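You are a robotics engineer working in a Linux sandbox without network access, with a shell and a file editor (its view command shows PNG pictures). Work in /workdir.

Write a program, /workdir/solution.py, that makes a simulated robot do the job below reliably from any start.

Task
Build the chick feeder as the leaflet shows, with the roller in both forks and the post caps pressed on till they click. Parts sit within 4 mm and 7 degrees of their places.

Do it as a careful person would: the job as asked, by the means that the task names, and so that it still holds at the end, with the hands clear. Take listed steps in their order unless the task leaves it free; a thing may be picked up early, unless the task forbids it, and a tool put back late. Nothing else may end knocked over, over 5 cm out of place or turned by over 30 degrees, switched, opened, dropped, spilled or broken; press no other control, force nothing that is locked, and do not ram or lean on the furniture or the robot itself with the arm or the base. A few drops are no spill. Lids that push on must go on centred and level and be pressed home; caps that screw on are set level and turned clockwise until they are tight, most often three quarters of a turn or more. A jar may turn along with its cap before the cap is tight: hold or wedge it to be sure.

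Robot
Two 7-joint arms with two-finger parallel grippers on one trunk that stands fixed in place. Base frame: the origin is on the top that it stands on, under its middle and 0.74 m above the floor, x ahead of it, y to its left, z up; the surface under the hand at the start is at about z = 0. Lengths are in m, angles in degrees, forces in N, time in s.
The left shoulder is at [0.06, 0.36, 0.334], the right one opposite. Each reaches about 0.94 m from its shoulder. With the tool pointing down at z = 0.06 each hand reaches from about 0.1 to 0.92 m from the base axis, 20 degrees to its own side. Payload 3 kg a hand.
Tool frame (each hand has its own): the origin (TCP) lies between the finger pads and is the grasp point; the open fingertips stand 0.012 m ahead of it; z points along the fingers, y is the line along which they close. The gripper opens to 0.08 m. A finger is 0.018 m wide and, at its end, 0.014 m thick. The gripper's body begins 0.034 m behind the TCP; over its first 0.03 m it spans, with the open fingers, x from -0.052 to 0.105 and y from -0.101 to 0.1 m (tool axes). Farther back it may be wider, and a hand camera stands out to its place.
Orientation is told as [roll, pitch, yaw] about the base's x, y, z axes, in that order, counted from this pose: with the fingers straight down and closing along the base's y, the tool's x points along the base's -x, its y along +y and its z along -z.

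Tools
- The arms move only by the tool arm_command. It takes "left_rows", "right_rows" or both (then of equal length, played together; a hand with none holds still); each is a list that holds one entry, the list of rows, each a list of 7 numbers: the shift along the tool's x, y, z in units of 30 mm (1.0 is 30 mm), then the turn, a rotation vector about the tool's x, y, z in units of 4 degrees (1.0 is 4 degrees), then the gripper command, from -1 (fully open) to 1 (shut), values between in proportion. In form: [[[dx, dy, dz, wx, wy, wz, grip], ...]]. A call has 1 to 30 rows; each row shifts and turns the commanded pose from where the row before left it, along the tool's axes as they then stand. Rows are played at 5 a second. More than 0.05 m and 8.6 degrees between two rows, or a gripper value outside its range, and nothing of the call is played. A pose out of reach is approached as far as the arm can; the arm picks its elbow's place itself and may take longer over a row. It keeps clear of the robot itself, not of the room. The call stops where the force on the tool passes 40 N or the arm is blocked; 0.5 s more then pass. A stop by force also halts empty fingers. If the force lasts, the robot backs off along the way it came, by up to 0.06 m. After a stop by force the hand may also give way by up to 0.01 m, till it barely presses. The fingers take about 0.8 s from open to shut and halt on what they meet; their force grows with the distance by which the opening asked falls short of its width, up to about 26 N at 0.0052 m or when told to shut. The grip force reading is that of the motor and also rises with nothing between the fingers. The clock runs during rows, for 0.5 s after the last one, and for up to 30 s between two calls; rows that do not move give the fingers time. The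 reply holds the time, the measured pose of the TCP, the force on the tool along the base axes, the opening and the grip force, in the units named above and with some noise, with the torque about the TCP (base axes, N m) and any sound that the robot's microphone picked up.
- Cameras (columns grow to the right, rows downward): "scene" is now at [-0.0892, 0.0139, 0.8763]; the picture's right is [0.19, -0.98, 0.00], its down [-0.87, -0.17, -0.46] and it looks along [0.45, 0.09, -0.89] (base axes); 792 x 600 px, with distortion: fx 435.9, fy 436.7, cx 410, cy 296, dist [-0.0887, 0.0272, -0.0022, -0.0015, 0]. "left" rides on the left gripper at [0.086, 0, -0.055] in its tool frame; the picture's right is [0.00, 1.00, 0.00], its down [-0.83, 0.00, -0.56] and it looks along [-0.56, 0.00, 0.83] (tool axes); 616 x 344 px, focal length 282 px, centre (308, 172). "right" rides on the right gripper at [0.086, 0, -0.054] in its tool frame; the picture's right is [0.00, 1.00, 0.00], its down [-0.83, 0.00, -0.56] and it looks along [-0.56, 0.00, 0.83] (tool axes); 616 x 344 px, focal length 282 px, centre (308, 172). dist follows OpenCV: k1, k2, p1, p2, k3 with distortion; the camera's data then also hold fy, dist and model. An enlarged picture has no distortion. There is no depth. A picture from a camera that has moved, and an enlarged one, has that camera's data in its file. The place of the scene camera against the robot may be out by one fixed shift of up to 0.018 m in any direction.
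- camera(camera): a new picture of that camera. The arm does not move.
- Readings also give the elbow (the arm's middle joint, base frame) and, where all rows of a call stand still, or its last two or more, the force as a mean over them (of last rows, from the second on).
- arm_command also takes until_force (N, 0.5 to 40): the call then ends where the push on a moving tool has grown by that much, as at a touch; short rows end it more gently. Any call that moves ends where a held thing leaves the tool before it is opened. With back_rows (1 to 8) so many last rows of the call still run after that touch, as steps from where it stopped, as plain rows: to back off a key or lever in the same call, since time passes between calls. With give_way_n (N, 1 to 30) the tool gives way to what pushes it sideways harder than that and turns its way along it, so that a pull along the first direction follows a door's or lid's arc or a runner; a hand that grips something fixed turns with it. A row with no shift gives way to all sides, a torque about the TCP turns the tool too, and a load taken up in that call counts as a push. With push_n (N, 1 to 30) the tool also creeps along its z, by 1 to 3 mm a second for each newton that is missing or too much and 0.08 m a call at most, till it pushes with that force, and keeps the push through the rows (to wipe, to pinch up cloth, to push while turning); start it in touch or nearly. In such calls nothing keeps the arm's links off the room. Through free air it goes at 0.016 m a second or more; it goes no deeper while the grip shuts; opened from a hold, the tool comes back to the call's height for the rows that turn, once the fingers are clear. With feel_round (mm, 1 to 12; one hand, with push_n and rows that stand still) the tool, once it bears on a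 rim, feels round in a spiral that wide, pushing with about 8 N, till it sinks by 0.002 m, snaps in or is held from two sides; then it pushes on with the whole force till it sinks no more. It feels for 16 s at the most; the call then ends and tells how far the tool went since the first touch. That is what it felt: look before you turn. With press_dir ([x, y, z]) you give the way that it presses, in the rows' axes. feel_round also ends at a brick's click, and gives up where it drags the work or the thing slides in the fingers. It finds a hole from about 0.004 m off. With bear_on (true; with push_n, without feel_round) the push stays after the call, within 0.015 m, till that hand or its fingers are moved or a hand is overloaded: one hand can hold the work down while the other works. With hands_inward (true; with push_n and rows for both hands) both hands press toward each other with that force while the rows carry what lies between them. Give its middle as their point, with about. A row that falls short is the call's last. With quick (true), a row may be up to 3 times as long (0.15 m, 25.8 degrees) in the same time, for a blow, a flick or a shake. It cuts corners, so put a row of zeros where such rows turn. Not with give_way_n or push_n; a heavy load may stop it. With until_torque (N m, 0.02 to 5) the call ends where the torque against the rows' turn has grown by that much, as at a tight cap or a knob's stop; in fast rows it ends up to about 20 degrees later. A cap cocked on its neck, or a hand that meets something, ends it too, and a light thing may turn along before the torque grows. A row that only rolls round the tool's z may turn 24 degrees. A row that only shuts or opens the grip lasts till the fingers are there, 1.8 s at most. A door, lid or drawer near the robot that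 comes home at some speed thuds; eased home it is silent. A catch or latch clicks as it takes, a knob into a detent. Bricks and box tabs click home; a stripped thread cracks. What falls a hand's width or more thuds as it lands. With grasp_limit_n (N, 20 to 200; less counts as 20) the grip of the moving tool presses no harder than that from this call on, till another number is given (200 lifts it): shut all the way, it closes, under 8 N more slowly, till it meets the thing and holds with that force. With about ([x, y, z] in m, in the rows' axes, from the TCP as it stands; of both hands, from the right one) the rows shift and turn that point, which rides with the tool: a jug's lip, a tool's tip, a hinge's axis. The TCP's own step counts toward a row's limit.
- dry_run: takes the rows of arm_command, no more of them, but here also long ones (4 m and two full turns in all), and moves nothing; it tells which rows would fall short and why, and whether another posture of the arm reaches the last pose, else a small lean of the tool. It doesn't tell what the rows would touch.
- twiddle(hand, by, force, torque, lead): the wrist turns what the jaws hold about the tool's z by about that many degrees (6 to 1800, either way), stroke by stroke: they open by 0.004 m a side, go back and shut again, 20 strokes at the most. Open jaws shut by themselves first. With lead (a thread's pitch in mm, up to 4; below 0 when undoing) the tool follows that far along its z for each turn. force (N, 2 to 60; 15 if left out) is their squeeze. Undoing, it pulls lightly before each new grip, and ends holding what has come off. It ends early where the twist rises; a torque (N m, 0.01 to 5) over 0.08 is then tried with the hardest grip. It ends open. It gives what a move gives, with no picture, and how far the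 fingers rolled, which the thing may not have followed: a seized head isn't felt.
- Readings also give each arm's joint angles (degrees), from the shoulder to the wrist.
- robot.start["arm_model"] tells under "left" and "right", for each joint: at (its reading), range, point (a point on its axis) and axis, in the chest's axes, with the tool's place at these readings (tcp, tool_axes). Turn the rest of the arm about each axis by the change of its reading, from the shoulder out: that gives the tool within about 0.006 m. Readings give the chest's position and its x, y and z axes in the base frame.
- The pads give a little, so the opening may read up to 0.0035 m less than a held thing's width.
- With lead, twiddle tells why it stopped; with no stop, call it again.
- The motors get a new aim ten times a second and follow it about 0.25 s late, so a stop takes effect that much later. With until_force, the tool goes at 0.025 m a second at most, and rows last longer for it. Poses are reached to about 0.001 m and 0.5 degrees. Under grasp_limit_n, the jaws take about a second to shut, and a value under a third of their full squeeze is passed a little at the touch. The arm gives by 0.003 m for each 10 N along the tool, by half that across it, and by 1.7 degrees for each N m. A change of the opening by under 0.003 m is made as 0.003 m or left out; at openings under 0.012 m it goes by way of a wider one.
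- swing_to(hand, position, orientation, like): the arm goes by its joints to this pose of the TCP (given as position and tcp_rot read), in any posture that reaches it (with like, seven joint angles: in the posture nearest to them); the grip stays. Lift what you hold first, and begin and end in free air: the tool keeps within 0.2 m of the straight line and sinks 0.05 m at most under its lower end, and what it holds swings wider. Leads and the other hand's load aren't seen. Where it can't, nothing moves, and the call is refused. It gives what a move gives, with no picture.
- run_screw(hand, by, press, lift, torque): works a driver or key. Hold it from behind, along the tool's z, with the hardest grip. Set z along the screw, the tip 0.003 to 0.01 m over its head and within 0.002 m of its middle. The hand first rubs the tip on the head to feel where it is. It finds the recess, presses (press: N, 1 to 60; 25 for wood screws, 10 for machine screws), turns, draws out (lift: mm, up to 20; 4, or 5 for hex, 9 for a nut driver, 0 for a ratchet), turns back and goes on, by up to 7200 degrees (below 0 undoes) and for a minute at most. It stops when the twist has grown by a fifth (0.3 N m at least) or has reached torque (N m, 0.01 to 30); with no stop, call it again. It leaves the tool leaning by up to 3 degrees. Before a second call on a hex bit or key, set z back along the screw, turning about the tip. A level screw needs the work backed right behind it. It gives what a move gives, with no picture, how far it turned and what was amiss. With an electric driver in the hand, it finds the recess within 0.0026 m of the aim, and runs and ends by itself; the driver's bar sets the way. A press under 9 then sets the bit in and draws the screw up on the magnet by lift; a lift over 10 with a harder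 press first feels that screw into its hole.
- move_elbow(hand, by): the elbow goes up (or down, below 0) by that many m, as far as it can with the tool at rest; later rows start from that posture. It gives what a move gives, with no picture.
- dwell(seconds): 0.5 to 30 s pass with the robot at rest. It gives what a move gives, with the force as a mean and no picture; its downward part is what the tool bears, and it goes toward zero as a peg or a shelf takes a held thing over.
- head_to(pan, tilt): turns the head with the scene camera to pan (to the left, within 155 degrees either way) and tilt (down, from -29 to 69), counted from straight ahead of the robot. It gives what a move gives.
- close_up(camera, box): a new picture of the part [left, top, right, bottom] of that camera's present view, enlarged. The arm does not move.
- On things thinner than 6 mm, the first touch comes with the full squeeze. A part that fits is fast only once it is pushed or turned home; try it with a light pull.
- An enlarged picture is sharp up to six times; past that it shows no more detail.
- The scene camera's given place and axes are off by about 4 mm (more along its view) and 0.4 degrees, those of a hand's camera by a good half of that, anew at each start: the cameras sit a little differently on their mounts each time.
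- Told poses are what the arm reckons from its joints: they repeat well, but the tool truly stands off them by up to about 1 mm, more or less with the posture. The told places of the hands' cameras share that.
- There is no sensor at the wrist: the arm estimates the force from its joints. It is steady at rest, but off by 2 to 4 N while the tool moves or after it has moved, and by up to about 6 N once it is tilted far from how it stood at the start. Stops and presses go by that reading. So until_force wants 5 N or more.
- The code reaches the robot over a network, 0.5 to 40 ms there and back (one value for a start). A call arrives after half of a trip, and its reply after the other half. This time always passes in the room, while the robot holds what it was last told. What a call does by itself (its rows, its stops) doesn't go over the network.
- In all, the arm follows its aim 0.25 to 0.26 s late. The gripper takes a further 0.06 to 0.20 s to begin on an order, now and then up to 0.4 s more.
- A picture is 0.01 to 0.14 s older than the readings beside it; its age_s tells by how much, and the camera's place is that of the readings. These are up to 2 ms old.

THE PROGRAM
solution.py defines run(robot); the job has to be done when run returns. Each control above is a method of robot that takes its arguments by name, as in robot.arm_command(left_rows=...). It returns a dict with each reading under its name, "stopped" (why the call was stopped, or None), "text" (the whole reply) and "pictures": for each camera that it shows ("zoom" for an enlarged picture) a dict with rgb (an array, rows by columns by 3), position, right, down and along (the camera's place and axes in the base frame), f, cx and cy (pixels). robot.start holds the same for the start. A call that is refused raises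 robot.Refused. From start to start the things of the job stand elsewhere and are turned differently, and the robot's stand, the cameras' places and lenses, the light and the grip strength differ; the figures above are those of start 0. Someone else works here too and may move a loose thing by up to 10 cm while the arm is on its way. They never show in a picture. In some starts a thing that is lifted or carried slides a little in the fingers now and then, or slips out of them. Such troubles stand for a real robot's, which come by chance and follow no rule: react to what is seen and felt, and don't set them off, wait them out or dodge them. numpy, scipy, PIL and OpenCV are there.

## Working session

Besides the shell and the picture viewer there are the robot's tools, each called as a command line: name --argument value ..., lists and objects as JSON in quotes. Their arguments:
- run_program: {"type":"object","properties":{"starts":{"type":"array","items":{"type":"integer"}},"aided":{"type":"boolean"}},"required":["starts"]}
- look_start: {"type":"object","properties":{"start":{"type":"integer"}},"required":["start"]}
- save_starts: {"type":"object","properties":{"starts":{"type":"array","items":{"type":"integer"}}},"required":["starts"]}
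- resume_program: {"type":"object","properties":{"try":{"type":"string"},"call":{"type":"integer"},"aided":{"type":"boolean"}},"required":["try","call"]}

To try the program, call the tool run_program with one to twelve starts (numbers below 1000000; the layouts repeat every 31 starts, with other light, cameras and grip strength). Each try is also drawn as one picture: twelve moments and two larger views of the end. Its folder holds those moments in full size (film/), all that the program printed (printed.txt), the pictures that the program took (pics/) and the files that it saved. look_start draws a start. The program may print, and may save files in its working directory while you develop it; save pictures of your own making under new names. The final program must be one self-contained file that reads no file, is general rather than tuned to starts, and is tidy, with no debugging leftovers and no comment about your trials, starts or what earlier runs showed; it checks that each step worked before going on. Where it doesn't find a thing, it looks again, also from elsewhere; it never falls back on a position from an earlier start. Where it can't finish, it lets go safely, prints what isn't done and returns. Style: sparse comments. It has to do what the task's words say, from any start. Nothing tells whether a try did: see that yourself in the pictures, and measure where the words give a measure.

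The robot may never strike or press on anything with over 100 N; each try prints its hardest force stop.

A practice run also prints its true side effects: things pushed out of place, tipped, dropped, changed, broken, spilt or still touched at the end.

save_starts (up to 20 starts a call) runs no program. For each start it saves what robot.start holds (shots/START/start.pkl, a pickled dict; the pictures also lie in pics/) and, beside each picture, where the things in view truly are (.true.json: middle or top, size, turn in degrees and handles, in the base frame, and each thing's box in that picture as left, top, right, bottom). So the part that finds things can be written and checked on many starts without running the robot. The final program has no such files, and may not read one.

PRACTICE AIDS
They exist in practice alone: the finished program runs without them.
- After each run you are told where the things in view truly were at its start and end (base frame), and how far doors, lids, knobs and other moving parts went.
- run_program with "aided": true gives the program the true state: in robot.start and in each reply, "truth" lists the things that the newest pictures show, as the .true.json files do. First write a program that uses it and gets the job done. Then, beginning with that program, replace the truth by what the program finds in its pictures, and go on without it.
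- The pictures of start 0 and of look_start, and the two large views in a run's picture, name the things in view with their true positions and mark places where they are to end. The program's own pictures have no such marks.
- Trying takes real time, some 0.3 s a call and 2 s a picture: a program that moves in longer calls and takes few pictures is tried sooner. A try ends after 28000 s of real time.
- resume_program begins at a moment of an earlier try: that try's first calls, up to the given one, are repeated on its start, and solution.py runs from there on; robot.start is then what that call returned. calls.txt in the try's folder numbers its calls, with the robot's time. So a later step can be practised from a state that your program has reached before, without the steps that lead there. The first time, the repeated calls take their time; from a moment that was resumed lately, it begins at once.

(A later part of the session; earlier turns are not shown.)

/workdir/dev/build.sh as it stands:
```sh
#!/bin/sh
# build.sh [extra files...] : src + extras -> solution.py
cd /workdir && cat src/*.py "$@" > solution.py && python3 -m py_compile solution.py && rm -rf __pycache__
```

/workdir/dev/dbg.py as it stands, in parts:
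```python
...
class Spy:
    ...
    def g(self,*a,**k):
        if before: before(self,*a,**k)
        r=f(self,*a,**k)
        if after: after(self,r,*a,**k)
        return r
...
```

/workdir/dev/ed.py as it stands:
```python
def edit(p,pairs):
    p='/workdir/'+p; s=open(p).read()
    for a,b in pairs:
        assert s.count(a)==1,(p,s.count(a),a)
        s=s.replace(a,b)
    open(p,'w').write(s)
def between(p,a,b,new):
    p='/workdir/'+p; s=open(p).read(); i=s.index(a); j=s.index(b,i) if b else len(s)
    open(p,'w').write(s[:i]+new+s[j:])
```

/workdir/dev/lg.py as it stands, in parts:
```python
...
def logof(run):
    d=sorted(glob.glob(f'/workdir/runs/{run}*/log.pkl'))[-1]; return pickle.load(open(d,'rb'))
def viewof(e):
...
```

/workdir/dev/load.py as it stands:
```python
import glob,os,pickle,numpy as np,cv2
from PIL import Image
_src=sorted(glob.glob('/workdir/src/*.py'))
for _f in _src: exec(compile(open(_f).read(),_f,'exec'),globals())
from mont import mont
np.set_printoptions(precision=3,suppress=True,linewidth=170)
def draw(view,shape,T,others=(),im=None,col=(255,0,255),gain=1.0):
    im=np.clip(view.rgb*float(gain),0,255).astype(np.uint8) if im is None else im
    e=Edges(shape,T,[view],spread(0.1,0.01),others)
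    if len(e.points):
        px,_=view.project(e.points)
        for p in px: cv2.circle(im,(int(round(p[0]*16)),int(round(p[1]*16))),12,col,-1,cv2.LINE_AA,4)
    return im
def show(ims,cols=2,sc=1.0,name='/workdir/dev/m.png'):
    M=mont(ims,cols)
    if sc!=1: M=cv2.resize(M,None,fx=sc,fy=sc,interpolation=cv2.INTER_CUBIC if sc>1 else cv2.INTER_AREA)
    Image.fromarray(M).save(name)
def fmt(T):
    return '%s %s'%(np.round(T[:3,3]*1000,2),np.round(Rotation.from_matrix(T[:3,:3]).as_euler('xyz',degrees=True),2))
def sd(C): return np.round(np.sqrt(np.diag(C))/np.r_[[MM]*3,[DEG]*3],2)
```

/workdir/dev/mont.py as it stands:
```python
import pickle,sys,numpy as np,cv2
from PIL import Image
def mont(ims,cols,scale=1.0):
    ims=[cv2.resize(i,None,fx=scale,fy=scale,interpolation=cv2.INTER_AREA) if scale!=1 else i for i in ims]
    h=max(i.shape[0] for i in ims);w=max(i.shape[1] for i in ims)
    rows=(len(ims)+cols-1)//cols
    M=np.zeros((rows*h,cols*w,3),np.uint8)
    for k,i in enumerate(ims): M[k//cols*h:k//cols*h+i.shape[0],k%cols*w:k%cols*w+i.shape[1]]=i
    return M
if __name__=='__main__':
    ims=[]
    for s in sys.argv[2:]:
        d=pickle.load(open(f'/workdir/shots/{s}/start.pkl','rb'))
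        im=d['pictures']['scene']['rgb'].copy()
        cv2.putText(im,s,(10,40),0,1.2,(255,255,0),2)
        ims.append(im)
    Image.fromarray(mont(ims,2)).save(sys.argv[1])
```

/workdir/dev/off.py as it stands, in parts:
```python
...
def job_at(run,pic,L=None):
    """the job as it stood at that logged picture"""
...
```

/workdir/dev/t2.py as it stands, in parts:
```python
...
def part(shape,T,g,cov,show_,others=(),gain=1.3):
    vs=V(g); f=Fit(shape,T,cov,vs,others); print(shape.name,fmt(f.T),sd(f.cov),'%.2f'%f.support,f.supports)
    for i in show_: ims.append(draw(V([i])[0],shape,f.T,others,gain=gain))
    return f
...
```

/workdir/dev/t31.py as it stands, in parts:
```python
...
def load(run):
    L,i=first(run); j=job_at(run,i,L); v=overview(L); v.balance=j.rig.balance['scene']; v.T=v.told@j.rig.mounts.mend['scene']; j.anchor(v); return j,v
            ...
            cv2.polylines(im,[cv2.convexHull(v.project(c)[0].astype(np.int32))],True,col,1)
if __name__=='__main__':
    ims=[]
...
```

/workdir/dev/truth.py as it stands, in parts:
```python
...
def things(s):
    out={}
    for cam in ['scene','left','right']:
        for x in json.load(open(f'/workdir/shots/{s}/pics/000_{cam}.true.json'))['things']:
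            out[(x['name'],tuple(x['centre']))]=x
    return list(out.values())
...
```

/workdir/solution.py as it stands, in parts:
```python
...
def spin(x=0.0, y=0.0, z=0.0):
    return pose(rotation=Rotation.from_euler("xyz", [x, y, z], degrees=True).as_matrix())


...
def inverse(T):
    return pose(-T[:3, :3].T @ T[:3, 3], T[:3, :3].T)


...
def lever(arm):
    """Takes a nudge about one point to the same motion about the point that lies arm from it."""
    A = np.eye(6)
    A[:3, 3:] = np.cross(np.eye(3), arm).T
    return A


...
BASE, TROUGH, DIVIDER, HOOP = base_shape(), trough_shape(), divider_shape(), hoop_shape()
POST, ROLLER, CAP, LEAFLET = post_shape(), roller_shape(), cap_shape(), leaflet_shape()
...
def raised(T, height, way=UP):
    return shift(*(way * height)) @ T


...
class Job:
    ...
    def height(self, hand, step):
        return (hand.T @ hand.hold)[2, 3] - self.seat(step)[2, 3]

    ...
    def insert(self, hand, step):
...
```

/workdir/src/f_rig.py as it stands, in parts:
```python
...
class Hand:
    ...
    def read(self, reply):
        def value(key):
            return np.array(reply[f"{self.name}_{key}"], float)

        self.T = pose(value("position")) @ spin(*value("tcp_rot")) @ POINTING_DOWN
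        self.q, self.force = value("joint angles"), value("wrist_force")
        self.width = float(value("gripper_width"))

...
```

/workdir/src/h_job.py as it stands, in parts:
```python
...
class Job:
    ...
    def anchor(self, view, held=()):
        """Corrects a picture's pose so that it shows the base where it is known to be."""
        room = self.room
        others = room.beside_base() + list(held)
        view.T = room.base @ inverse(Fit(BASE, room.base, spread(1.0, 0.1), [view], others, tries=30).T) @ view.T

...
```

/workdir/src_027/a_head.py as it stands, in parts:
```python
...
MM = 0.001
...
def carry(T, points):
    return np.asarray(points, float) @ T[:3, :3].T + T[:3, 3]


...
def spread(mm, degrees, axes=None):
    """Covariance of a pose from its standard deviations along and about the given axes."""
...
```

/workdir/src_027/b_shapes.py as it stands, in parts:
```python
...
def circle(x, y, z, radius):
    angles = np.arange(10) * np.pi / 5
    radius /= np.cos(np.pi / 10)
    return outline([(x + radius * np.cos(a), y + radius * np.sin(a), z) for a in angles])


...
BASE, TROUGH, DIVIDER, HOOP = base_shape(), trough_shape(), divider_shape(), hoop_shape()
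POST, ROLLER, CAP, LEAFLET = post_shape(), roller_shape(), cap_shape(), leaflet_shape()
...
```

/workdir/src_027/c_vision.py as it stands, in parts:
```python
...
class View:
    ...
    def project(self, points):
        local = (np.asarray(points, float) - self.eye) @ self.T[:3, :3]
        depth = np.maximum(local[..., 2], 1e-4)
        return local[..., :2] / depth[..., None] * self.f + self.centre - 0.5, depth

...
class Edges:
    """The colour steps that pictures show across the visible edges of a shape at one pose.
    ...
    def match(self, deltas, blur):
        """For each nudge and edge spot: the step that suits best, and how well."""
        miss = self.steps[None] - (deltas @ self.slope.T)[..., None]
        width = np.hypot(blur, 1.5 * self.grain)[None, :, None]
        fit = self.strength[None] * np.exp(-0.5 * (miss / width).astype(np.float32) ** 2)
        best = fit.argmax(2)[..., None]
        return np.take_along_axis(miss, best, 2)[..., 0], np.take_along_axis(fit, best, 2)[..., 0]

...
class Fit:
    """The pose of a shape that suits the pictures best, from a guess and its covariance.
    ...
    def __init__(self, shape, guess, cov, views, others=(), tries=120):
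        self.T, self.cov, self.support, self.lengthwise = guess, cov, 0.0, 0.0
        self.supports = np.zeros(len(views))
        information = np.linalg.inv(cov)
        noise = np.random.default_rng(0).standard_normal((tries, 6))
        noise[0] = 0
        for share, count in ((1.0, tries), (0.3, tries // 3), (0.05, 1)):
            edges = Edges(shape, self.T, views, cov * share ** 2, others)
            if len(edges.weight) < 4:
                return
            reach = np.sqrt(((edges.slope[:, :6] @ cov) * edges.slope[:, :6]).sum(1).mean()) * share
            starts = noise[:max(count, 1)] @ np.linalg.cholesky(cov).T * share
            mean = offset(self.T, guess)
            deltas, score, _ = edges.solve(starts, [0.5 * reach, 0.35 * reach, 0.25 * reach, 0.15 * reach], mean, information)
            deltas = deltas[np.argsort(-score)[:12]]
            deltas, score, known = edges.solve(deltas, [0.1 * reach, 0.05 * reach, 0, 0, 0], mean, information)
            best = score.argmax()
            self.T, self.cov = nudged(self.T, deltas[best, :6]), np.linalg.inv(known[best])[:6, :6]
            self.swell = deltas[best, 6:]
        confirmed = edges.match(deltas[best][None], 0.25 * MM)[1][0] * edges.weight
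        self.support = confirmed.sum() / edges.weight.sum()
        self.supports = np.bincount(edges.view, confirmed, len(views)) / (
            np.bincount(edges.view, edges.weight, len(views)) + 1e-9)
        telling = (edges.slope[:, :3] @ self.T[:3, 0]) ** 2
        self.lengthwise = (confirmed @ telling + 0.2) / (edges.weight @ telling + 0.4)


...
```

```bash
cd /workdir; dev/build.sh; sed -n '90,142p' runs/033_start65/log.txt | grep -v arm_c | cut -c1-200; cd dev; python3 lg.py 033_start65 3 0.7 49 51 52 58 59 65
```

```text
  lower ->36.5 (entry 37) True
  enter 3 True -37.2
  lower ->-0.2 (entry 37) True
  measure pic 72 sup [0.49 0.69] [45 52 48 55] dhold [1.44 -0.29 -20.73][0.01 -1.86 0.09] vs seat [0.07 -0.64 -20.66][-0.05 -0.78 -0.41] dbase [0.10 0.01 -0.14] err[-1.0 -0.9 -21.2] tilt 0
  measure pic 74 sup [0.56 0.46] [39 46 46 43 46 49 33 52] dhold [35.67 -0.74 10.46][-0.52 -28.87 0.17] vs seat [36.18 -0.72 53.84][-0.47 -29.63 -0.18] dbase [-0.31 0.11 -0.12] err[20.8 -0.8 -14.5] ti
  watch 1 t=338
  measure pic 76 sup [0.42 0.49 0.48] [39 41 41 47 39 43 39 21] dhold [4.49 -1.08 -18.63][-0.42 -4.60 -0.02] vs seat [3.98 -1.31 22.54][-0.66 -4.64 -0.04] dbase [0.17 -0.32 0.16] err[12.8 -1.5 -41.0] 
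  lower ->31.4 (entry 37) False
  enter 4 True -5.6
  lower ->-3.6 (entry 37) False
  measure pic 79 sup [0.64 0.45] [45 48 52 52 48 52 40 30] dhold [-5.01 0.12 4.20][0.03 1.68 -0.11] vs seat [-3.74 -0.22 0.37][-0.14 1.84 0.02] dbase [0.11 0.35 0.06] err[5.5 -1.5 -37.9] tilt 34
  measure pic 81 sup [0.59 0.45] [46 47 50 50 45 51 35 51] dhold [-3.65 0.03 2.81][-0.01 4.93 0.01] vs seat [-6.89 -0.60 46.77][-0.11 6.77 -0.08] dbase [-0.16 0.17 -0.06] err[4.7 -0.6 -36.0] tilt 34
  watch 1 t=368
  measure pic 83 sup [0.40 0.44 0.43] [35 39 38 43 36 39 37 33] dhold [3.04 -0.50 -10.89][-0.20 -3.37 -0.06] vs seat [3.15 0.07 30.50][-0.32 -3.20 -0.13] dbase [0.14 -0.31 0.03] err[9.8 -1.1 -46.1] ti
  lower ->31.2 (entry 37) False
  enter 5 True -5.8
  lower ->-2.6 (entry 37) False
  measure pic 86 sup [0.66 0.52] [41 45 56] dhold [20.25 -1.25 5.30][-0.50 -3.61 0.30] vs seat [19.86 -0.69 2.28][-0.34 -3.60 0.24] dbase [-0.18 -0.00 0.13] err[25.1 -1.9 -40.9] tilt 31
  measure pic 88 sup [0.75 0.46] [55 56 57] dhold [1.02 -0.41 0.34][-0.18 -0.38 -0.01] vs seat [20.89 -1.04 42.94][-0.53 -3.99 0.23] dbase [0.36 -0.23 0.06] err[26.3 -2.4 -41.3] tilt 31
  watch 1 t=395
  measure pic 90 sup [0.80 0.42 0.51] [37 41 53 53 38 53 23 24] dhold [-0.17 -0.01 -14.21][-0.08 -1.74 0.19] vs seat [0.24 -0.25 26.78][-0.05 -1.70 0.39] dbase [-0.20 0.28 -0.06] err[-0.4 48.4 26.4] t
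  lower ->31.5 (entry 37) False
  enter 6 True -5.5
  lower ->-3.1 (entry 37) False
  measure pic 93 sup [0.75 0.47] [43 51 56] dhold [9.90 -0.11 7.69][0.06 -2.65 -0.02] vs seat [9.25 -0.37 4.46][0.04 -2.64 -0.01] dbase [0.06 -0.07 -0.03] err[8.3 48.2 4.2] tilt 0
  measure pic 95 sup [0.74 0.46] [55 56 57] dhold [0.45 -0.23 0.20][-0.09 -0.15 0.03] vs seat [9.47 -0.24 42.94][-0.05 -2.80 0.01] dbase [0.06 -0.13 -0.04] err[29.4 -2.8 -49.4] tilt 37
  watch 1 t=421
  measure pic 97 sup [0.76 0.44 0.37] [37 43 46 46 43 45 34 18] dhold [-4.14 0.51 -1.00][0.16 -1.06 0.14] vs seat [-3.82 0.01 39.78][0.09 -1.26 0.27] dbase [-0.10 0.07 0.01] err[22.8 -2.5 -51.6] tilt 
  lower ->31.4 (entry 37) False
  enter 7 True -5.6
  lower ->-3.0 (entry 37) False
  measure pic 100 sup [0.81 0.49] [51 59 60] dhold [6.56 -0.16 1.30][-0.03 -2.36 -0.14] vs seat [6.18 0.88 -2.06][0.08 -2.42 -0.56] dbase [-0.02 -0.21 0.10] err[5.2 49.2 -2.2] tilt 0
  !! Trouble the divider does not go in
  !! Blocked the divider cannot be brought to its place
```

View /workdir/dev/m.png

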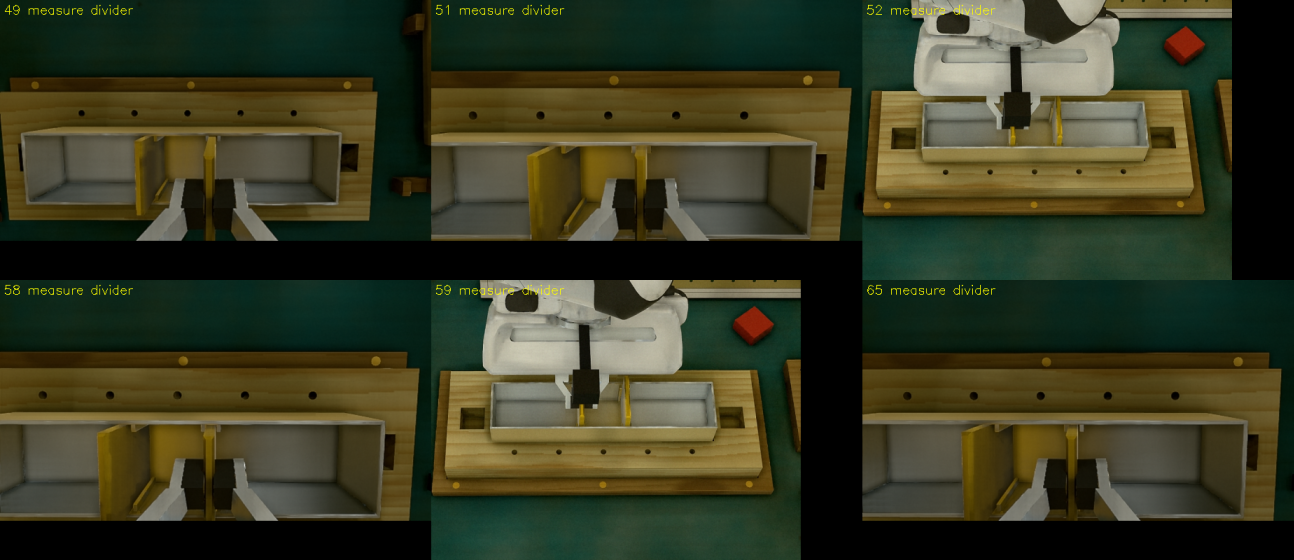

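```bash
cd /workdir; cat dev/truth.py; ls runs | cut -c1-3 | uniq -c | tail -12; cat > dev/mset.py <<'EOF'
"""dataset of logged measure events"""
from off import *
NAMES={'trough':'feed trough','hoop':'wire hoop','divider':'trough divider','post':'forked post','roller':'guard roller','cap':'post cap'}
def events(run):
    L=logof(run); txt=open(sorted(glob.glob(f'/workdir/runs/{run}*/log.txt'))[-1]).read().split('\n'); out=[]
    for k,l in enumerate(txt):
        m=re.match(r'  measure pic (\d+) sup \[([^\]]*)\]',l)
        if m:
            i=int(m[1]); n=len(m[2].split()); out.append(dict(run=run,first=i,n=n,line=l,before=txt[k-1]))
    return L,out
def setup(run,L,ev):
    i,n=ev['first'],ev['n']; idx=[i+n-2,i+n-1]+([i] if n==3 else [])
    j=job_at(run,idx[0],L); hand=next(h for h in j.rig.hands if h.part); step=next(s for s in j.steps if s.shape is hand.part.shape and not s.part)
    return j,hand,step,[viewof(L[k]) for k in idx],L[idx[1]]['truth'] or []
def true_err(shape,T,truth):
    c=carry(T,(0,0,.048) if shape is HOOP else shape.middle); xs=[x for x in truth if x['name']==NAMES[shape.name]]
    if not xs: return None
    x=min(xs,key=lambda x:np.linalg.norm(x['centre']-c)); return (c-x['centre'])*1000,x
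EOF
cd dev; cat > t40.py <<'EOF'
from mset import *
run=sys.argv[1]; L,evs=events(run); ims=[]
for ev in evs:
    if ev['first'] not in map(int,sys.argv[2:]): continue
    j,hand,step,views,truth=setup(run,L,ev); shape=step.shape; room=j.room; T=hand.T@hand.hold
    for v in views[1:]: j.anchor(v,[(shape,T)])
    f=Fit(shape,T,spread(.5,.5),views,room.things(),tries=50); print(ev['first'],f.support,f.supports,true_err(shape,f.T,truth))
    e=Edges(shape,f.T,views,spread(.05,.05),room.things()); c=e.match(np.r_[np.zeros(6),f.swell][None],.25*MM)[1][0]
    for k,v in enumerate(views):
        p=v.project(carry(f.T,shape.corners))[0]; m=p.mean(0); h=np.ptp(p,axis=0).max()*.65; z=360/(2*h)
        im=cv2.warpAffine(v.rgb,np.array([[z,0,-(m[0]-h)*z],[0,z,-(m[1]-h)*z]]),(360,360),flags=cv2.INTER_CUBIC); im=np.uint8(np.clip(im*1.4,0,255))
        for q,s,w in zip(v.project(e.points[e.view==k])[0],c[e.view==k],e.weight[e.view==k]): cv2.circle(im,tuple(np.int32((q-m+h)*z)),1 if w<.2 else 2,(int(255*(1-s)),int(255*s),255*int(s<.3)),-1)
        print('  view',k,'weight %.1f'%e.weight[e.view==k].sum()); ims.append(im)
show(ims,4,.9)
EOF
python3 t40.py 033_start65 49 51 69
```

```text
from load import *
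import json
def things(s):
    out={}
    for cam in ['scene','left','right']:
        for x in json.load(open(f'/workdir/shots/{s}/pics/000_{cam}.true.json'))['things']:
            out[(x['name'],tuple(x['centre']))]=x
    return list(out.values())
def placed(th):
    out=[]
    for x in th:
        c=x['centre'];n=x['name'];y=x['yaw']
        if n=='feeder base': out.append((BASE,pose((c[0],c[1],0.038))@spin(z=y)))
        if n=='feed trough': out.append((TROUGH,pose((c[0],c[1],c[2]-0.02))@spin(z=y)))
        if n=='wire hoop': out.append((HOOP,pose(c)@spin(z=90)@spin(y=-3)@shift(z=-0.047)))
        if n=='trough divider': out.append((DIVIDER,pose((c[0],c[1],c[2]-0.029))@spin(z=y)))
        if n=='forked post': out.append((POST,pose((c[0],c[1],c[2]-0.073))@spin(z=y)))
        if n=='guard roller': out.append((ROLLER,pose(c)@spin(z=y)))
        if n=='post cap': out.append((CAP,pose((c[0],c[1],c[2]-0.009))@spin(z=y)))
    if not any(s is BASE for s,_ in out):
        p=max((T for s,T in out if s is POST),key=lambda T:T[1,3]); out.append((BASE,pose((p[0,3]+0.01,p[1,3]-0.39,0.038))@spin(z=90)))
    return out
def start(s): return pickle.load(open(f'/workdir/shots/{s}/start.pkl','rb'))
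      1 022
      1 023
     10 024
      1 025
      1 026
     10 027
      1 028
     10 029
      1 030
      1 031
     10 032
     10 033
49 0.5617389153999404 [0.487 0.675] (array([-0.297, -0.553,  1.525]), {'name': 'trough divider', 'centre': [0.335, -0.037, 0.102], 'size': [0.005, 0.05, 0.058], 'yaw': -90.0, 'tilt': 0, 'foot_top_z': [0.073, 0.131]})
  view 0 weight 10.4
  view 1 weight 6.8
51 0.5380116005553602 [0.505 0.626] (array([-0.058, -0.558,  1.568]), {'name': 'trough divider', 'centre': [0.335, -0.035, 0.063], 'size': [0.005, 0.05, 0.058], 'yaw': -90.0, 'tilt': 0, 'foot_top_z': [0.034, 0.092]})
  view 0 weight 5.1
  view 1 weight 2.0
69 0.33480690586137274 [0.457 0.4   0.192] (array([  1.54 ,  -0.541, -21.143]), {'name': 'trough divider', 'centre': [0.333, -0.035, 0.125], 'size': [0.005, 0.05, 0.058], 'yaw': -90.0, 'tilt': 2, 'foot_top_z': [0.095, 0.155]})
  view 0 weight 11.0
  view 1 weight 9.8
  view 2 weight 13.9
```

View /workdir/dev/m.png

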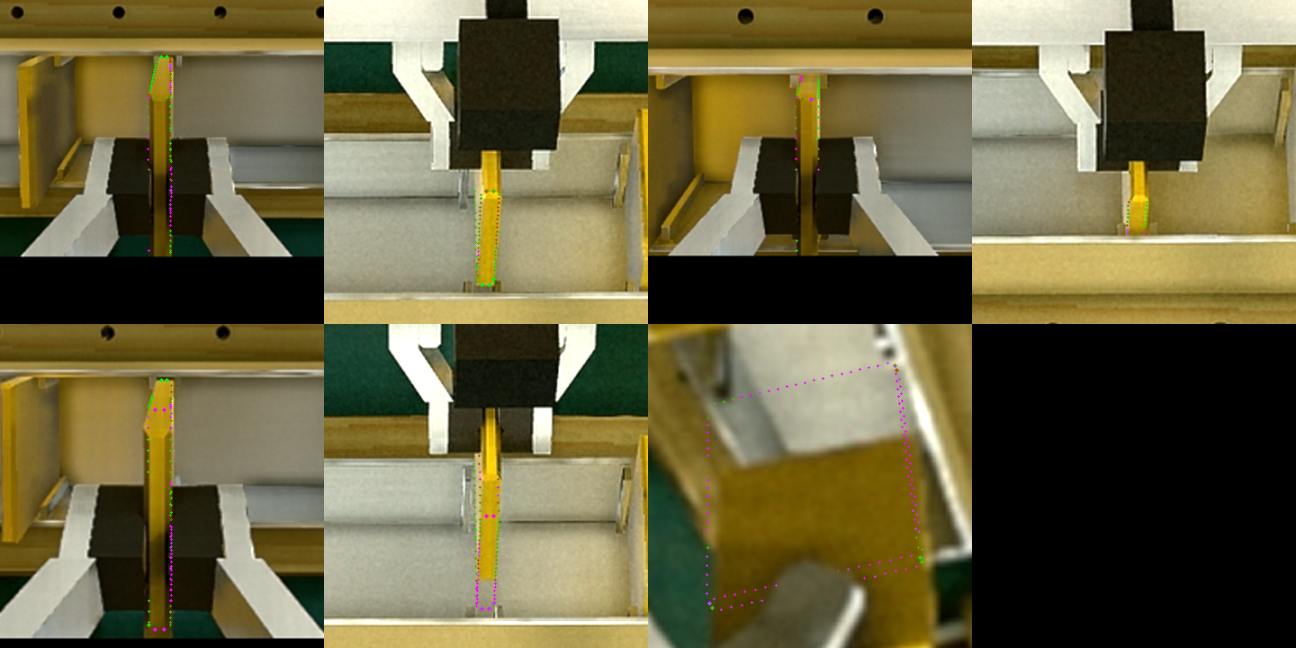

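```bash
cd /workdir; cp -r src src_033; python3 - <<'EOF'
import sys; sys.path.insert(0,'dev')
from ed import *
edit('src/c_vision.py',[("        self.support = confirmed.sum() / edges.weight.sum()\n","        self.support = confirmed.sum() / edges.weight.sum()\n        self.weights = np.bincount(edges.view, edges.weight, len(views))\n"),
("        self.supports = np.zeros(len(views))\n","        self.supports = self.weights = np.zeros(len(views))\n")])
EOF
dev/build.sh; cd dev; cat > t41.py <<'EOF'
from mset import *
import os,time
HY=((0.5, 0), (2, 0), (6, 0), (12, 0), (6, 14), (6, -14), (6, 28), (6, -28))
def hyps(j,hand,shape,views,hold,truth):
    out=[]; T0=hand.T@hold
    for doubt,tipped in HY:
        T = hand.T @ spin(y=tipped) @ hold
        slip = 0.3 if shape is HOOP and len(views) < 3 else doubt
        cov = spread((slip, 0.3, slip), (2 + doubt if shape is HOOP else 0.3, min(slip, 6), 0.4), hand.T)
        arm = lever(T[:3, 3] - hand.T[:3, 3])
        f=Fit(shape, T, arm @ cov @ arm.T, views, j.room.things(), tries=int(30 + 40 * doubt)); te=true_err(shape,f.T,truth)
        out.append(dict(T=f.T,sup=f.support,sups=f.supports,w=f.weights,err=te and te[0],tilt=te and te[1]['tilt'],cov=f.cov))
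    return dict(T0=T0,tool=hand.T,fits=out)
rng=np.random.default_rng(int(sys.argv[1]))
for run in sys.argv[2:]:
    if os.path.exists(f'ms/{run}.pkl'): continue
    L,evs=events(run); res=[]; t=time.time()
    for k,ev in enumerate(evs):
        j,hand,step,views,truth=setup(run,L,ev); shape=step.shape; T=hand.T@hand.hold
        if shape is HOOP and len(views)<3 and rng.random()>.15: continue
        for v in views[1:]: j.anchor(v,[(shape,T)])
        base=dict(ev,shape=shape.name,width=hand.width,height=j.height(hand,step))
        r=hyps(j,hand,shape,views,hand.hold,truth); res.append(dict(base,kind='real',**r))
        f=r['fits'][1]
        if f['err'] is not None and np.linalg.norm(f['err'])<2.5 and not(shape is HOOP and len(views)<3) and base['height']>.008 and rng.random()<.7:
            good=inverse(hand.T)@f['T']; s=rng.uniform(3,20 if shape.name in('post','divider','trough','hoop') else 8)*MM; a=rng.choice([0,1])*rng.uniform(-20,20)*(.4 if shape in(TROUGH,ROLLER) else 1)
            hold=spin(y=a)@inverse(hand.T)@raised(hand.T@good,s)
            res.append(dict(base,kind='slip',slip=(s,a),good=f['T'],**hyps(j,hand,shape,views,hold,truth)))
    pickle.dump(res,open(f'ms/{run}.pkl','wb')); print(run,len(res),'%.0f'%(time.time()-t),flush=True)
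EOF
mkdir -p ms; cp ../solution.py /tmp/sol_keep.py; cat load.py; R=$(ls ../runs | grep -E "^03[23]|^029" | sort -r); A=$(echo "$R" | sed -n '1~2p'); B=$(echo "$R" | sed -n '2~2p'); (OMP_NUM_THREADS=1 OPENBLAS_NUM_THREADS=1 nohup python3 t41.py 1 $A > ms/a.txt 2>&1 &); (OMP_NUM_THREADS=1 OPENBLAS_NUM_THREADS=1 nohup python3 t41.py 2 $B > ms/b.txt 2>&1 &); sleep 400; cat ms/*.txt
```

```text
import glob,os,pickle,numpy as np,cv2
from PIL import Image
_src=sorted(glob.glob('/workdir/src/*.py'))
for _f in _src: exec(compile(open(_f).read(),_f,'exec'),globals())
from mont import mont
np.set_printoptions(precision=3,suppress=True,linewidth=170)
def draw(view,shape,T,others=(),im=None,col=(255,0,255),gain=1.0):
    im=np.clip(view.rgb*float(gain),0,255).astype(np.uint8) if im is None else im
    e=Edges(shape,T,[view],spread(0.1,0.01),others)
    if len(e.points):
        px,_=view.project(e.points)
        for p in px: cv2.circle(im,(int(round(p[0]*16)),int(round(p[1]*16))),12,col,-1,cv2.LINE_AA,4)
    return im
def show(ims,cols=2,sc=1.0,name='/workdir/dev/m.png'):
    M=mont(ims,cols)
    if sc!=1: M=cv2.resize(M,None,fx=sc,fy=sc,interpolation=cv2.INTER_CUBIC if sc>1 else cv2.INTER_AREA)
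    Image.fromarray(M).save(name)
def fmt(T):
    return '%s %s'%(np.round(T[:3,3]*1000,2),np.round(Rotation.from_matrix(T[:3,:3]).as_euler('xyz',degrees=True),2))
def sd(C): return np.round(np.sqrt(np.diag(C))/np.r_[[MM]*3,[DEG]*3],2)
033_start82 52 46
033_start69 34 33
033_start66 36 34
033_start64 38 34
033_start62 39 37
032_start30 35 30
032_start28 0 0
032_start26 32 27
032_start24 28 27
032_start22 31 28
029_start21 35 31
029_start19 26 25
029_start17 23 23
033_start81 36 32
033_start68 38 40
033_start65 83 75
033_start63 29 30
033_start59 34 30
032_start29 33 28
032_start27 35 30
032_start25 38 35
032_start23 37 32
032_start17 44 38
```

```bash
cd /workdir/dev; sleep 100; cat ms/*.txt | wc -l; pgrep -f t41.py | wc -l; cat > t42.py <<'EOF'
from load import *
E=[e for f in sorted(glob.glob('ms/*.pkl')) for e in pickle.load(open(f,'rb'))]
SH={s.name:s for s in (BASE,TROUGH,DIVIDER,HOOP,POST,ROLLER,CAP)}
def move(sh,A,B): return np.linalg.norm(carry(A,sh.corners)-carry(B,sh.corners),axis=1).max()*1000
def old(e):
    fits=[]
    for f in e['fits']:
        if len(fits)>2 and max(g['sup'] for g in fits)>.55: break
        fits.append(f)
    return next(f for f in fits if f['sup']>max(g['sup'] for g in fits)-.03)
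def rule(b,pen,cap=8,n=8):
    def r(e):
        sh=SH[e['shape']]; W=e['fits'][0]['w'].sum()+1e-9
        return max(e['fits'][:n],key=lambda f:(f['sup']-b)*f['w'].sum()/W-pen*min(move(sh,f['T'],e['T0']),cap)/cap)
    return r
def err(e,f):
    if e['kind']=='slip': return move(SH[e['shape']],f['T'],e['good'])
    return np.linalg.norm(f['err']) if f['err'] is not None else np.nan
def report(name,r):
    s='%-22s'%name
    for kind in('real','slip'):
        for sh in ('trough','divider','thin','hoop','post','roller','cap'):
            es=[e for e in E if e['kind']==kind and ('thin' if e['shape']=='divider' and e['width']<.01 else e['shape'])==sh and not(e['run']=='033_start65' and e['first']>75)]
            x=np.array([err(e,r(e)) for e in es]); s+=' %s %d/%d'%(sh[:2],(x>4).sum(),np.isfinite(x).sum())
        s+=' |'
    print(s)
if __name__=='__main__':
    report('old',old); report('best possible',lambda e:min(e['fits'],key=lambda f:np.nan_to_num(err(e,f),nan=99)))
    for b in(0,.2,.3,.4):
        for pen in(.02,.04,.07): report('b %.1f pen %.2f'%(b,pen),rule(b,pen))
EOF
python3 t42.py
```

```text
29
1
old                    tr 0/84 di 0/0 th 13/205 ho 0/59 po 0/162 ro 2/78 ca 0/104 | tr 0/39 di 0/0 th 48/85 ho 2/2 po 12/73 ro 2/24 ca 0/54 |
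best possible          tr 0/84 di 0/0 th 3/205 ho 0/59 po 0/162 ro 0/78 ca 0/104 | tr 0/39 di 0/0 th 21/85 ho 1/2 po 4/73 ro 1/24 ca 0/54 |
b 0.0 pen 0.02         tr 0/84 di 0/0 th 29/205 ho 0/59 po 1/162 ro 6/78 ca 0/104 | tr 0/39 di 0/0 th 33/85 ho 1/2 po 4/73 ro 1/24 ca 0/54 |
b 0.0 pen 0.04         tr 0/84 di 0/0 th 27/205 ho 0/59 po 1/162 ro 3/78 ca 0/104 | tr 0/39 di 0/0 th 34/85 ho 1/2 po 4/73 ro 1/24 ca 0/54 |
b 0.0 pen 0.07         tr 0/84 di 0/0 th 21/205 ho 0/59 po 1/162 ro 3/78 ca 0/104 | tr 0/39 di 0/0 th 34/85 ho 1/2 po 4/73 ro 1/24 ca 0/54 |
b 0.2 pen 0.02         tr 0/84 di 0/0 th 24/205 ho 0/59 po 1/162 ro 4/78 ca 1/104 | tr 0/39 di 0/0 th 30/85 ho 1/2 po 4/73 ro 1/24 ca 0/54 |
b 0.2 pen 0.04         tr 0/84 di 0/0 th 21/205 ho 0/59 po 1/162 ro 3/78 ca 0/104 | tr 0/39 di 0/0 th 30/85 ho 1/2 po 4/73 ro 1/24 ca 0/54 |
b 0.2 pen 0.07         tr 0/84 di 0/0 th 17/205 ho 0/59 po 1/162 ro 2/78 ca 0/104 | tr 0/39 di 0/0 th 32/85 ho 1/2 po 4/73 ro 1/24 ca 0/54 |
b 0.3 pen 0.02         tr 0/84 di 0/0 th 20/205 ho 0/59 po 1/162 ro 3/78 ca 1/104 | tr 0/39 di 0/0 th 29/85 ho 1/2 po 4/73 ro 1/24 ca 0/54 |
b 0.3 pen 0.04         tr 0/84 di 0/0 th 20/205 ho 0/59 po 1/162 ro 2/78 ca 1/104 | tr 0/39 di 0/0 th 29/85 ho 1/2 po 4/73 ro 1/24 ca 0/54 |
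b 0.3 pen 0.07         tr 0/84 di 0/0 th 16/205 ho 0/59 po 1/162 ro 2/78 ca 0/104 | tr 0/39 di 0/0 th 30/85 ho 1/2 po 4/73 ro 1/24 ca 0/54 |
b 0.4 pen 0.02         tr 0/84 di 0/0 th 20/205 ho 0/59 po 1/162 ro 2/78 ca 1/104 | tr 0/39 di 0/0 th 28/85 ho 1/2 po 4/73 ro 1/24 ca 0/54 |
b 0.4 pen 0.04         tr 0/84 di 0/0 th 18/205 ho 0/59 po 1/162 ro 2/78 ca 1/104 | tr 0/39 di 0/0 th 28/85 ho 1/2 po 4/73 ro 1/24 ca 0/54 |
b 0.4 pen 0.07         tr 0/84 di 0/0 th 14/205 ho 0/59 po 1/162 ro 2/78 ca 0/104 | tr 0/39 di 0/0 th 27/85 ho 1/2 po 4/73 ro 1/24 ca 0/54 |
```

```bash
cd /workdir/dev; cat > t43.py <<'EOF'
from t42 import *
R=rule(.4,.07)
for e in E:
    sh=SH[e['shape']]
    if e['run']=='033_start65' and e['first']>75: continue
    f=R(e); o=old(e); big=move(sh,f['T'],e['T0'])>3 and e['kind']=='real'
    if (e['n']==3 and e['shape']=='divider') or (e['kind']=='real' and (big or err(e,f)>4)):
        print(e['run'][-7:],e['first'],e['kind'],e['shape'][:4],'n',e['n'],'h %.0f'%(e['height']*1000),'new mv %.1f err %.1f'%(move(sh,f['T'],e['T0']),err(e,f)),'old mv %.1f err %.1f'%(move(sh,o['T'],e['T0']),err(e,o)),'h0 err %.1f'%err(e,e['fits'][0]),' '.join('%d'%(g['sup']*100) for g in e['fits']))
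EOF
python3 t43.py
```

```text
start11 31 real divi n 2 h 41 new mv 15.4 err 8.0 old mv 0.1 err 1.8 h0 err 1.8 80 80 80 81 78 73 52 57
start12 128 real roll n 2 h 138 new mv 17.3 err 9.6 old mv 16.5 err 9.2 h0 err 2.2 48 50 57 57 59 48 28 11
start12 130 real roll n 2 h 40 new mv 14.1 err 2.4 old mv 14.1 err 2.4 h0 err 8.5 55 60 77 76 73 76 32 26
start13 38 real divi n 2 h 2 new mv 4.1 err 2.4 old mv 4.1 err 2.4 h0 err 1.9 57 66 66 66 51 59 39 50
start13 47 real divi n 2 h 41 new mv 6.8 err 4.5 old mv 6.8 err 4.5 h0 err 2.6 57 57 64 63 63 63 38 39
start13 49 real divi n 2 h 2 new mv 5.0 err 2.3 old mv 6.8 err 4.0 h0 err 2.2 43 52 54 53 55 41 24 49
start13 51 real divi n 2 h 42 new mv 0.8 err 4.3 old mv 7.5 err 2.2 h0 err 4.4 51 51 57 57 53 35 32 32
start13 53 real divi n 3 h 41 new mv 0.3 err 2.3 old mv 0.3 err 2.3 h0 err 2.3 56 56 56 56 56 56 35 21
start13 53 slip divi n 3 h 41 new mv 3.3 err 0.1 old mv 3.0 err 0.2 h0 err 2.7 49 55 56 56 55 56 34 27
start13 56 real divi n 2 h 2 new mv 9.7 err 5.4 old mv 7.7 err 4.9 h0 err 2.4 48 54 59 59 60 48 30 42
start13 58 real divi n 2 h 42 new mv 8.1 err 2.3 old mv 8.0 err 2.2 h0 err 4.6 51 54 62 63 55 36 33 33
start13 60 real divi n 3 h 41 new mv 0.5 err 2.6 old mv 0.3 err 2.4 h0 err 2.4 57 57 57 57 52 56 32 39
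start13 63 real divi n 2 h 3 new mv 6.7 err 3.7 old mv 6.9 err 3.4 h0 err 2.5 46 53 57 57 48 56 24 40
start13 65 real divi n 2 h 43 new mv 5.6 err 0.9 old mv 5.6 err 0.9 h0 err 4.4 56 62 63 63 57 37 41 31
start13 67 real divi n 3 h 42 new mv 0.7 err 2.5 old mv 0.3 err 2.2 h0 err 2.2 59 59 59 59 59 59 32 27
start13 70 real divi n 2 h 2 new mv 9.5 err 5.3 old mv 7.5 err 4.6 h0 err 2.2 50 52 55 56 58 54 23 48
start13 154 real roll n 2 h 137 new mv 64.0 err 2.3 old mv 64.0 err 2.3 h0 err 3.9 9 11 11 14 83 10 82 16
start16 30 real divi n 2 h 77 new mv 4.4 err 2.3 old mv 4.1 err 2.0 h0 err 1.3 59 75 75 76 63 75 73 56
start16 127 real post n 2 h 28 new mv 3.8 err 1.8 old mv 0.5 err 1.0 h0 err 1.0 65 67 67 67 68 63 40 49
start16 138 real roll n 2 h 137 new mv 5.0 err 0.7 old mv 5.0 err 0.7 h0 err 3.0 53 76 76 76 75 76 7 16
start16 148 real cap n 2 h 55 new mv 6.6 err 2.1 old mv 6.6 err 2.1 h0 err 4.5 19 58 64 66 60 58 33 59
start17 33 real divi n 2 h -0 new mv 3.2 err 0.5 old mv 3.2 err 0.5 h0 err 2.2 76 78 84 84 55 72 45 67
start17 44 real divi n 2 h -0 new mv 4.3 err 1.0 old mv 0.6 err 2.0 h0 err 2.0 78 81 81 81 57 60 47 62
start17 109 real post n 2 h 1 new mv 3.5 err 1.8 old mv 2.4 err 1.3 h0 err 2.1 66 69 70 70 71 62 48 41
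start18 39 real divi n 2 h 1 new mv 3.2 err 1.6 old mv 0.1 err 1.3 h0 err 1.3 86 86 87 87 55 74 25 64
start18 113 real post n 2 h 28 new mv 3.6 err 2.0 old mv 1.7 err 0.9 h0 err 0.6 62 63 65 65 66 66 36 39
start19 40 real divi n 2 h 78 new mv 3.6 err 3.8 old mv 2.0 err 2.4 h0 err 1.5 77 80 86 87 87 80 76 60
start20 68 real divi n 2 h 78 new mv 6.6 err 5.4 old mv 1.7 err 0.7 h0 err 1.6 63 79 81 83 55 73 61 61
start20 194 real cap n 2 h 55 new mv 5.9 err 2.2 old mv 5.9 err 2.2 h0 err 4.4 25 88 88 88 88 88 70 52
start21 40 real divi n 2 h 78 new mv 3.6 err 3.8 old mv 2.7 err 2.7 h0 err 1.7 75 81 84 84 66 82 57 61
start21 95 real hoop n 2 h 63 new mv 3.7 err 1.9 old mv 3.7 err 1.9 h0 err 1.9 74 74 74 74 39 52 26 65
start17 56 real divi n 3 h 41 new mv 3.0 err 1.5 old mv 2.9 err 1.5 h0 err 1.1 60 66 66 66 66 62 48 40
start17 56 slip divi n 3 h 41 new mv 12.5 err 0.1 old mv 12.5 err 0.1 h0 err 12.3 40 43 66 66 56 66 44 42
start17 124 real post n 2 h 0 new mv 3.0 err 1.8 old mv 2.0 err 1.4 h0 err 1.2 68 70 71 71 71 63 51 42
start17 143 real roll n 2 h 137 new mv 3.8 err 1.7 old mv 3.8 err 1.7 h0 err 2.3 49 61 60 60 54 53 16 13
start22 36 real divi n 2 h 0 new mv 4.0 err 1.6 old mv 0.2 err 1.4 h0 err 1.4 77 77 79 79 47 69 36 55
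start22 58 real divi n 2 h 1 new mv 3.9 err 1.8 old mv 0.1 err 1.1 h0 err 1.1 84 84 83 84 48 71 39 61
start22 142 real roll n 2 h 138 new mv 3.8 err 1.1 old mv 3.8 err 1.1 h0 err 2.1 44 61 61 61 60 57 21 16
start24 40 real divi n 2 h 78 new mv 3.1 err 2.2 old mv 3.1 err 2.2 h0 err 1.4 80 81 84 84 66 81 65 65
start24 128 real roll n 2 h 137 new mv 3.3 err 2.1 old mv 2.4 err 1.6 h0 err 1.2 59 62 63 64 64 62 20 9
start25 45 real divi n 2 h 1 new mv 3.9 err 2.0 old mv 0.5 err 0.7 h0 err 0.6 83 84 86 81 51 66 31 58
start25 71 real hoop n 3 h 26 new mv 6.4 err 1.6 old mv 6.3 err 1.6 h0 err 5.3 55 74 74 74 58 73 32 42
start25 113 real post n 2 h 69 new mv 4.1 err 1.9 old mv 4.0 err 1.8 h0 err 0.8 60 66 65 65 50 60 39 28
start25 117 real post n 2 h 0 new mv 3.1 err 0.9 old mv 0.9 err 1.8 h0 err 1.8 72 74 74 74 49 74 35 28
start25 133 real post n 2 h 69 new mv 3.7 err 4.0 old mv 3.7 err 3.9 h0 err 1.3 46 58 58 58 59 59 27 26
start25 150 real roll n 2 h 1 new mv 3.2 err 3.3 old mv 1.9 err 3.0 h0 err 3.0 74 74 75 75 76 76 25 18
start25 164 real cap n 2 h 55 new mv 3.8 err 0.9 old mv 3.8 err 0.9 h0 err 3.0 42 63 63 63 51 59 55 48
start26 64 real divi n 2 h 0 new mv 3.4 err 1.1 old mv 3.4 err 1.1 h0 err 1.5 82 82 85 85 56 49 46 70
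start27 29 real divi n 2 h 77 new mv 3.7 err 2.6 old mv 0.1 err 0.8 h0 err 0.8 77 76 79 81 66 73 53 55
start27 31 real divi n 2 h 41 new mv 5.4 err 4.6 old mv 0.2 err 0.7 h0 err 0.7 77 75 75 73 79 76 49 55
start29 43 real divi n 2 h 78 new mv 3.9 err 3.5 old mv 2.1 err 2.0 h0 err 1.2 69 79 80 81 51 70 51 61
start29 142 real roll n 2 h 137 new mv 12.8 err 4.1 old mv 12.7 err 4.2 h0 err 2.5 45 47 72 48 72 72 25 30
start29 144 real roll n 2 h 40 new mv 14.4 err 1.2 old mv 14.3 err 1.1 h0 err 4.8 45 71 77 77 70 77 24 45
start30 35 real divi n 2 h 41 new mv 5.0 err 4.5 old mv 0.1 err 1.9 h0 err 1.9 79 79 80 80 81 75 66 57
start30 37 real divi n 2 h -1 new mv 4.2 err 0.6 old mv 2.4 err 2.2 h0 err 2.0 69 76 77 78 49 62 41 62
start62 33 real divi n 2 h 1 new mv 3.1 err 1.1 old mv 3.1 err 1.1 h0 err 1.0 72 73 80 44 50 57 48 61
start62 155 real cap n 2 h 54 new mv 5.1 err 1.1 old mv 5.1 err 1.1 h0 err 6.2 22 81 80 80 80 79 37 48
start63 29 real divi n 2 h 78 new mv 3.0 err 1.9 old mv 2.7 err 1.6 h0 err 1.1 69 82 82 83 84 76 69 55
start63 40 real divi n 2 h 77 new mv 3.2 err 2.6 old mv 3.1 err 2.5 h0 err 1.2 74 74 86 86 86 84 71 57
start63 128 real roll n 2 h 137 new mv 3.3 err 2.7 old mv 2.8 err 2.5 h0 err 1.5 59 67 66 68 71 67 24 19
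start64 140 real cap n 2 h 12 new mv 6.0 err 2.3 old mv 6.0 err 2.3 h0 err 4.1 24 83 83 82 82 82 64 47
start65 29 real divi n 2 h 78 new mv 9.5 err 2.5 old mv 9.5 err 2.5 h0 err 6.4 60 68 82 82 71 74 67 54
start65 33 real divi n 2 h 32 new mv 6.5 err 2.6 old mv 6.5 err 2.6 h0 err 4.5 59 67 74 74 73 60 62 43
start65 37 real divi n 3 h 41 new mv 4.1 err 1.3 old mv 4.1 err 1.3 h0 err 2.6 44 59 59 59 58 58 37 29
start65 37 slip divi n 3 h 41 new mv 16.3 err 0.5 old mv 16.2 err 0.6 h0 err 16.6 33 33 58 59 40 44 36 28
start65 51 real divi n 2 h 2 new mv 21.6 err 6.3 old mv 21.6 err 6.3 h0 err 1.7 48 44 38 37 46 46 32 52
start65 53 real divi n 2 h 43 new mv 17.4 err 13.2 old mv 11.4 err 11.6 h0 err 9.4 53 53 59 35 62 53 62 46
start65 55 real divi n 3 h 41 new mv 21.7 err 1.3 old mv 19.0 err 2.0 h0 err 10.7 37 45 51 51 57 42 59 42
start65 58 real divi n 2 h 3 new mv 27.4 err 8.4 old mv 12.5 err 4.5 h0 err 2.5 44 46 42 50 26 55 32 62
start65 60 real divi n 2 h 43 new mv 26.6 err 1.4 old mv 29.9 err 7.6 h0 err 8.5 47 46 49 50 61 48 61 51
start65 62 real divi n 3 h 41 new mv 20.3 err 0.7 old mv 18.5 err 0.8 h0 err 4.3 40 42 40 39 53 40 55 39
start65 65 real divi n 2 h 2 new mv 20.2 err 5.7 old mv 20.2 err 5.7 h0 err 0.6 39 39 38 36 30 47 28 52
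start65 67 real divi n 2 h 43 new mv 15.8 err 7.3 old mv 15.8 err 7.3 h0 err 21.4 45 45 44 55 47 49 34 47
start65 69 real divi n 3 h 41 new mv 22.7 err 1.0 old mv 22.7 err 1.0 h0 err 21.2 33 39 38 53 36 36 24 32
start65 74 real divi n 2 h 43 new mv 4.6 err 20.1 old mv 39.4 err 25.3 h0 err 21.1 38 44 45 43 44 46 30 49
start66 76 real hoop n 3 h 26 new mv 3.2 err 1.6 old mv 2.4 err 0.7 h0 err 0.7 69 70 70 70 70 70 42 52
start66 116 real hoop n 3 h 26 new mv 3.6 err 1.7 old mv 3.5 err 1.7 h0 err 4.6 54 63 64 58 63 61 41 48
start68 52 real divi n 2 h 2 new mv 5.0 err 1.2 old mv 2.8 err 0.6 h0 err 2.0 49 54 57 57 56 35 33 42
start68 140 real roll n 2 h 1 new mv 3.5 err 3.1 old mv 2.2 err 0.4 h0 err 0.4 74 76 69 69 77 68 30 15
start69 107 real post n 2 h 28 new mv 3.4 err 2.8 old mv 3.4 err 2.8 h0 err 0.9 58 60 65 65 65 60 33 37
start69 128 real roll n 2 h 137 new mv 4.4 err 2.7 old mv 2.6 err 2.4 h0 err 2.5 56 59 61 61 61 61 28 19
start69 138 real cap n 2 h 55 new mv 3.4 err 2.3 old mv 2.7 err 2.0 h0 err 1.3 75 76 78 78 78 76 52 55
start81 33 real divi n 2 h 0 new mv 3.2 err 0.8 old mv 0.1 err 1.5 h0 err 1.5 84 84 85 85 56 77 39 66
start81 44 real divi n 2 h 0 new mv 3.2 err 0.8 old mv 0.1 err 1.6 h0 err 1.6 86 86 87 87 55 72 49 63
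start81 119 real post n 2 h 0 new mv 3.4 err 1.4 old mv 0.4 err 0.3 h0 err 0.3 63 65 66 66 66 65 45 37
start81 146 real cap n 2 h 55 new mv 10.5 err 3.2 old mv 10.5 err 3.2 h0 err 7.1 20 27 81 81 38 38 49 42
start81 154 real cap n 2 h 55 new mv 5.3 err 3.2 old mv 5.2 err 3.1 h0 err 2.0 65 76 79 79 78 79 66 70
start82 42 real divi n 2 h 41 new mv 5.5 err 4.4 old mv 0.2 err 1.6 h0 err 1.6 81 81 80 81 81 72 49 71
start82 48 real divi n 3 h 41 new mv 1.9 err 0.3 old mv 1.3 err 0.8 h0 err 0.8 62 63 62 62 64 62 49 47
start82 55 real divi n 3 h 41 new mv 1.3 err 1.3 old mv 0.9 err 1.5 h0 err 1.5 63 65 65 65 65 62 39 37
start82 62 real divi n 3 h 41 new mv 1.2 err 0.8 old mv 0.7 err 1.0 h0 err 1.0 66 68 68 68 68 68 38 40
start82 62 slip divi n 3 h 41 new mv 29.4 err 0.2 old mv 29.4 err 0.2 h0 err 29.4 22 32 33 49 68 33 68 35
start82 69 real divi n 3 h 41 new mv 1.9 err 0.8 old mv 1.7 err 0.8 h0 err 1.4 63 67 65 65 67 67 39 37
start82 166 real roll n 2 h 137 new mv 4.0 err 2.7 old mv 1.3 err 1.9 h0 err 1.9 66 69 69 69 70 69 27 21
```

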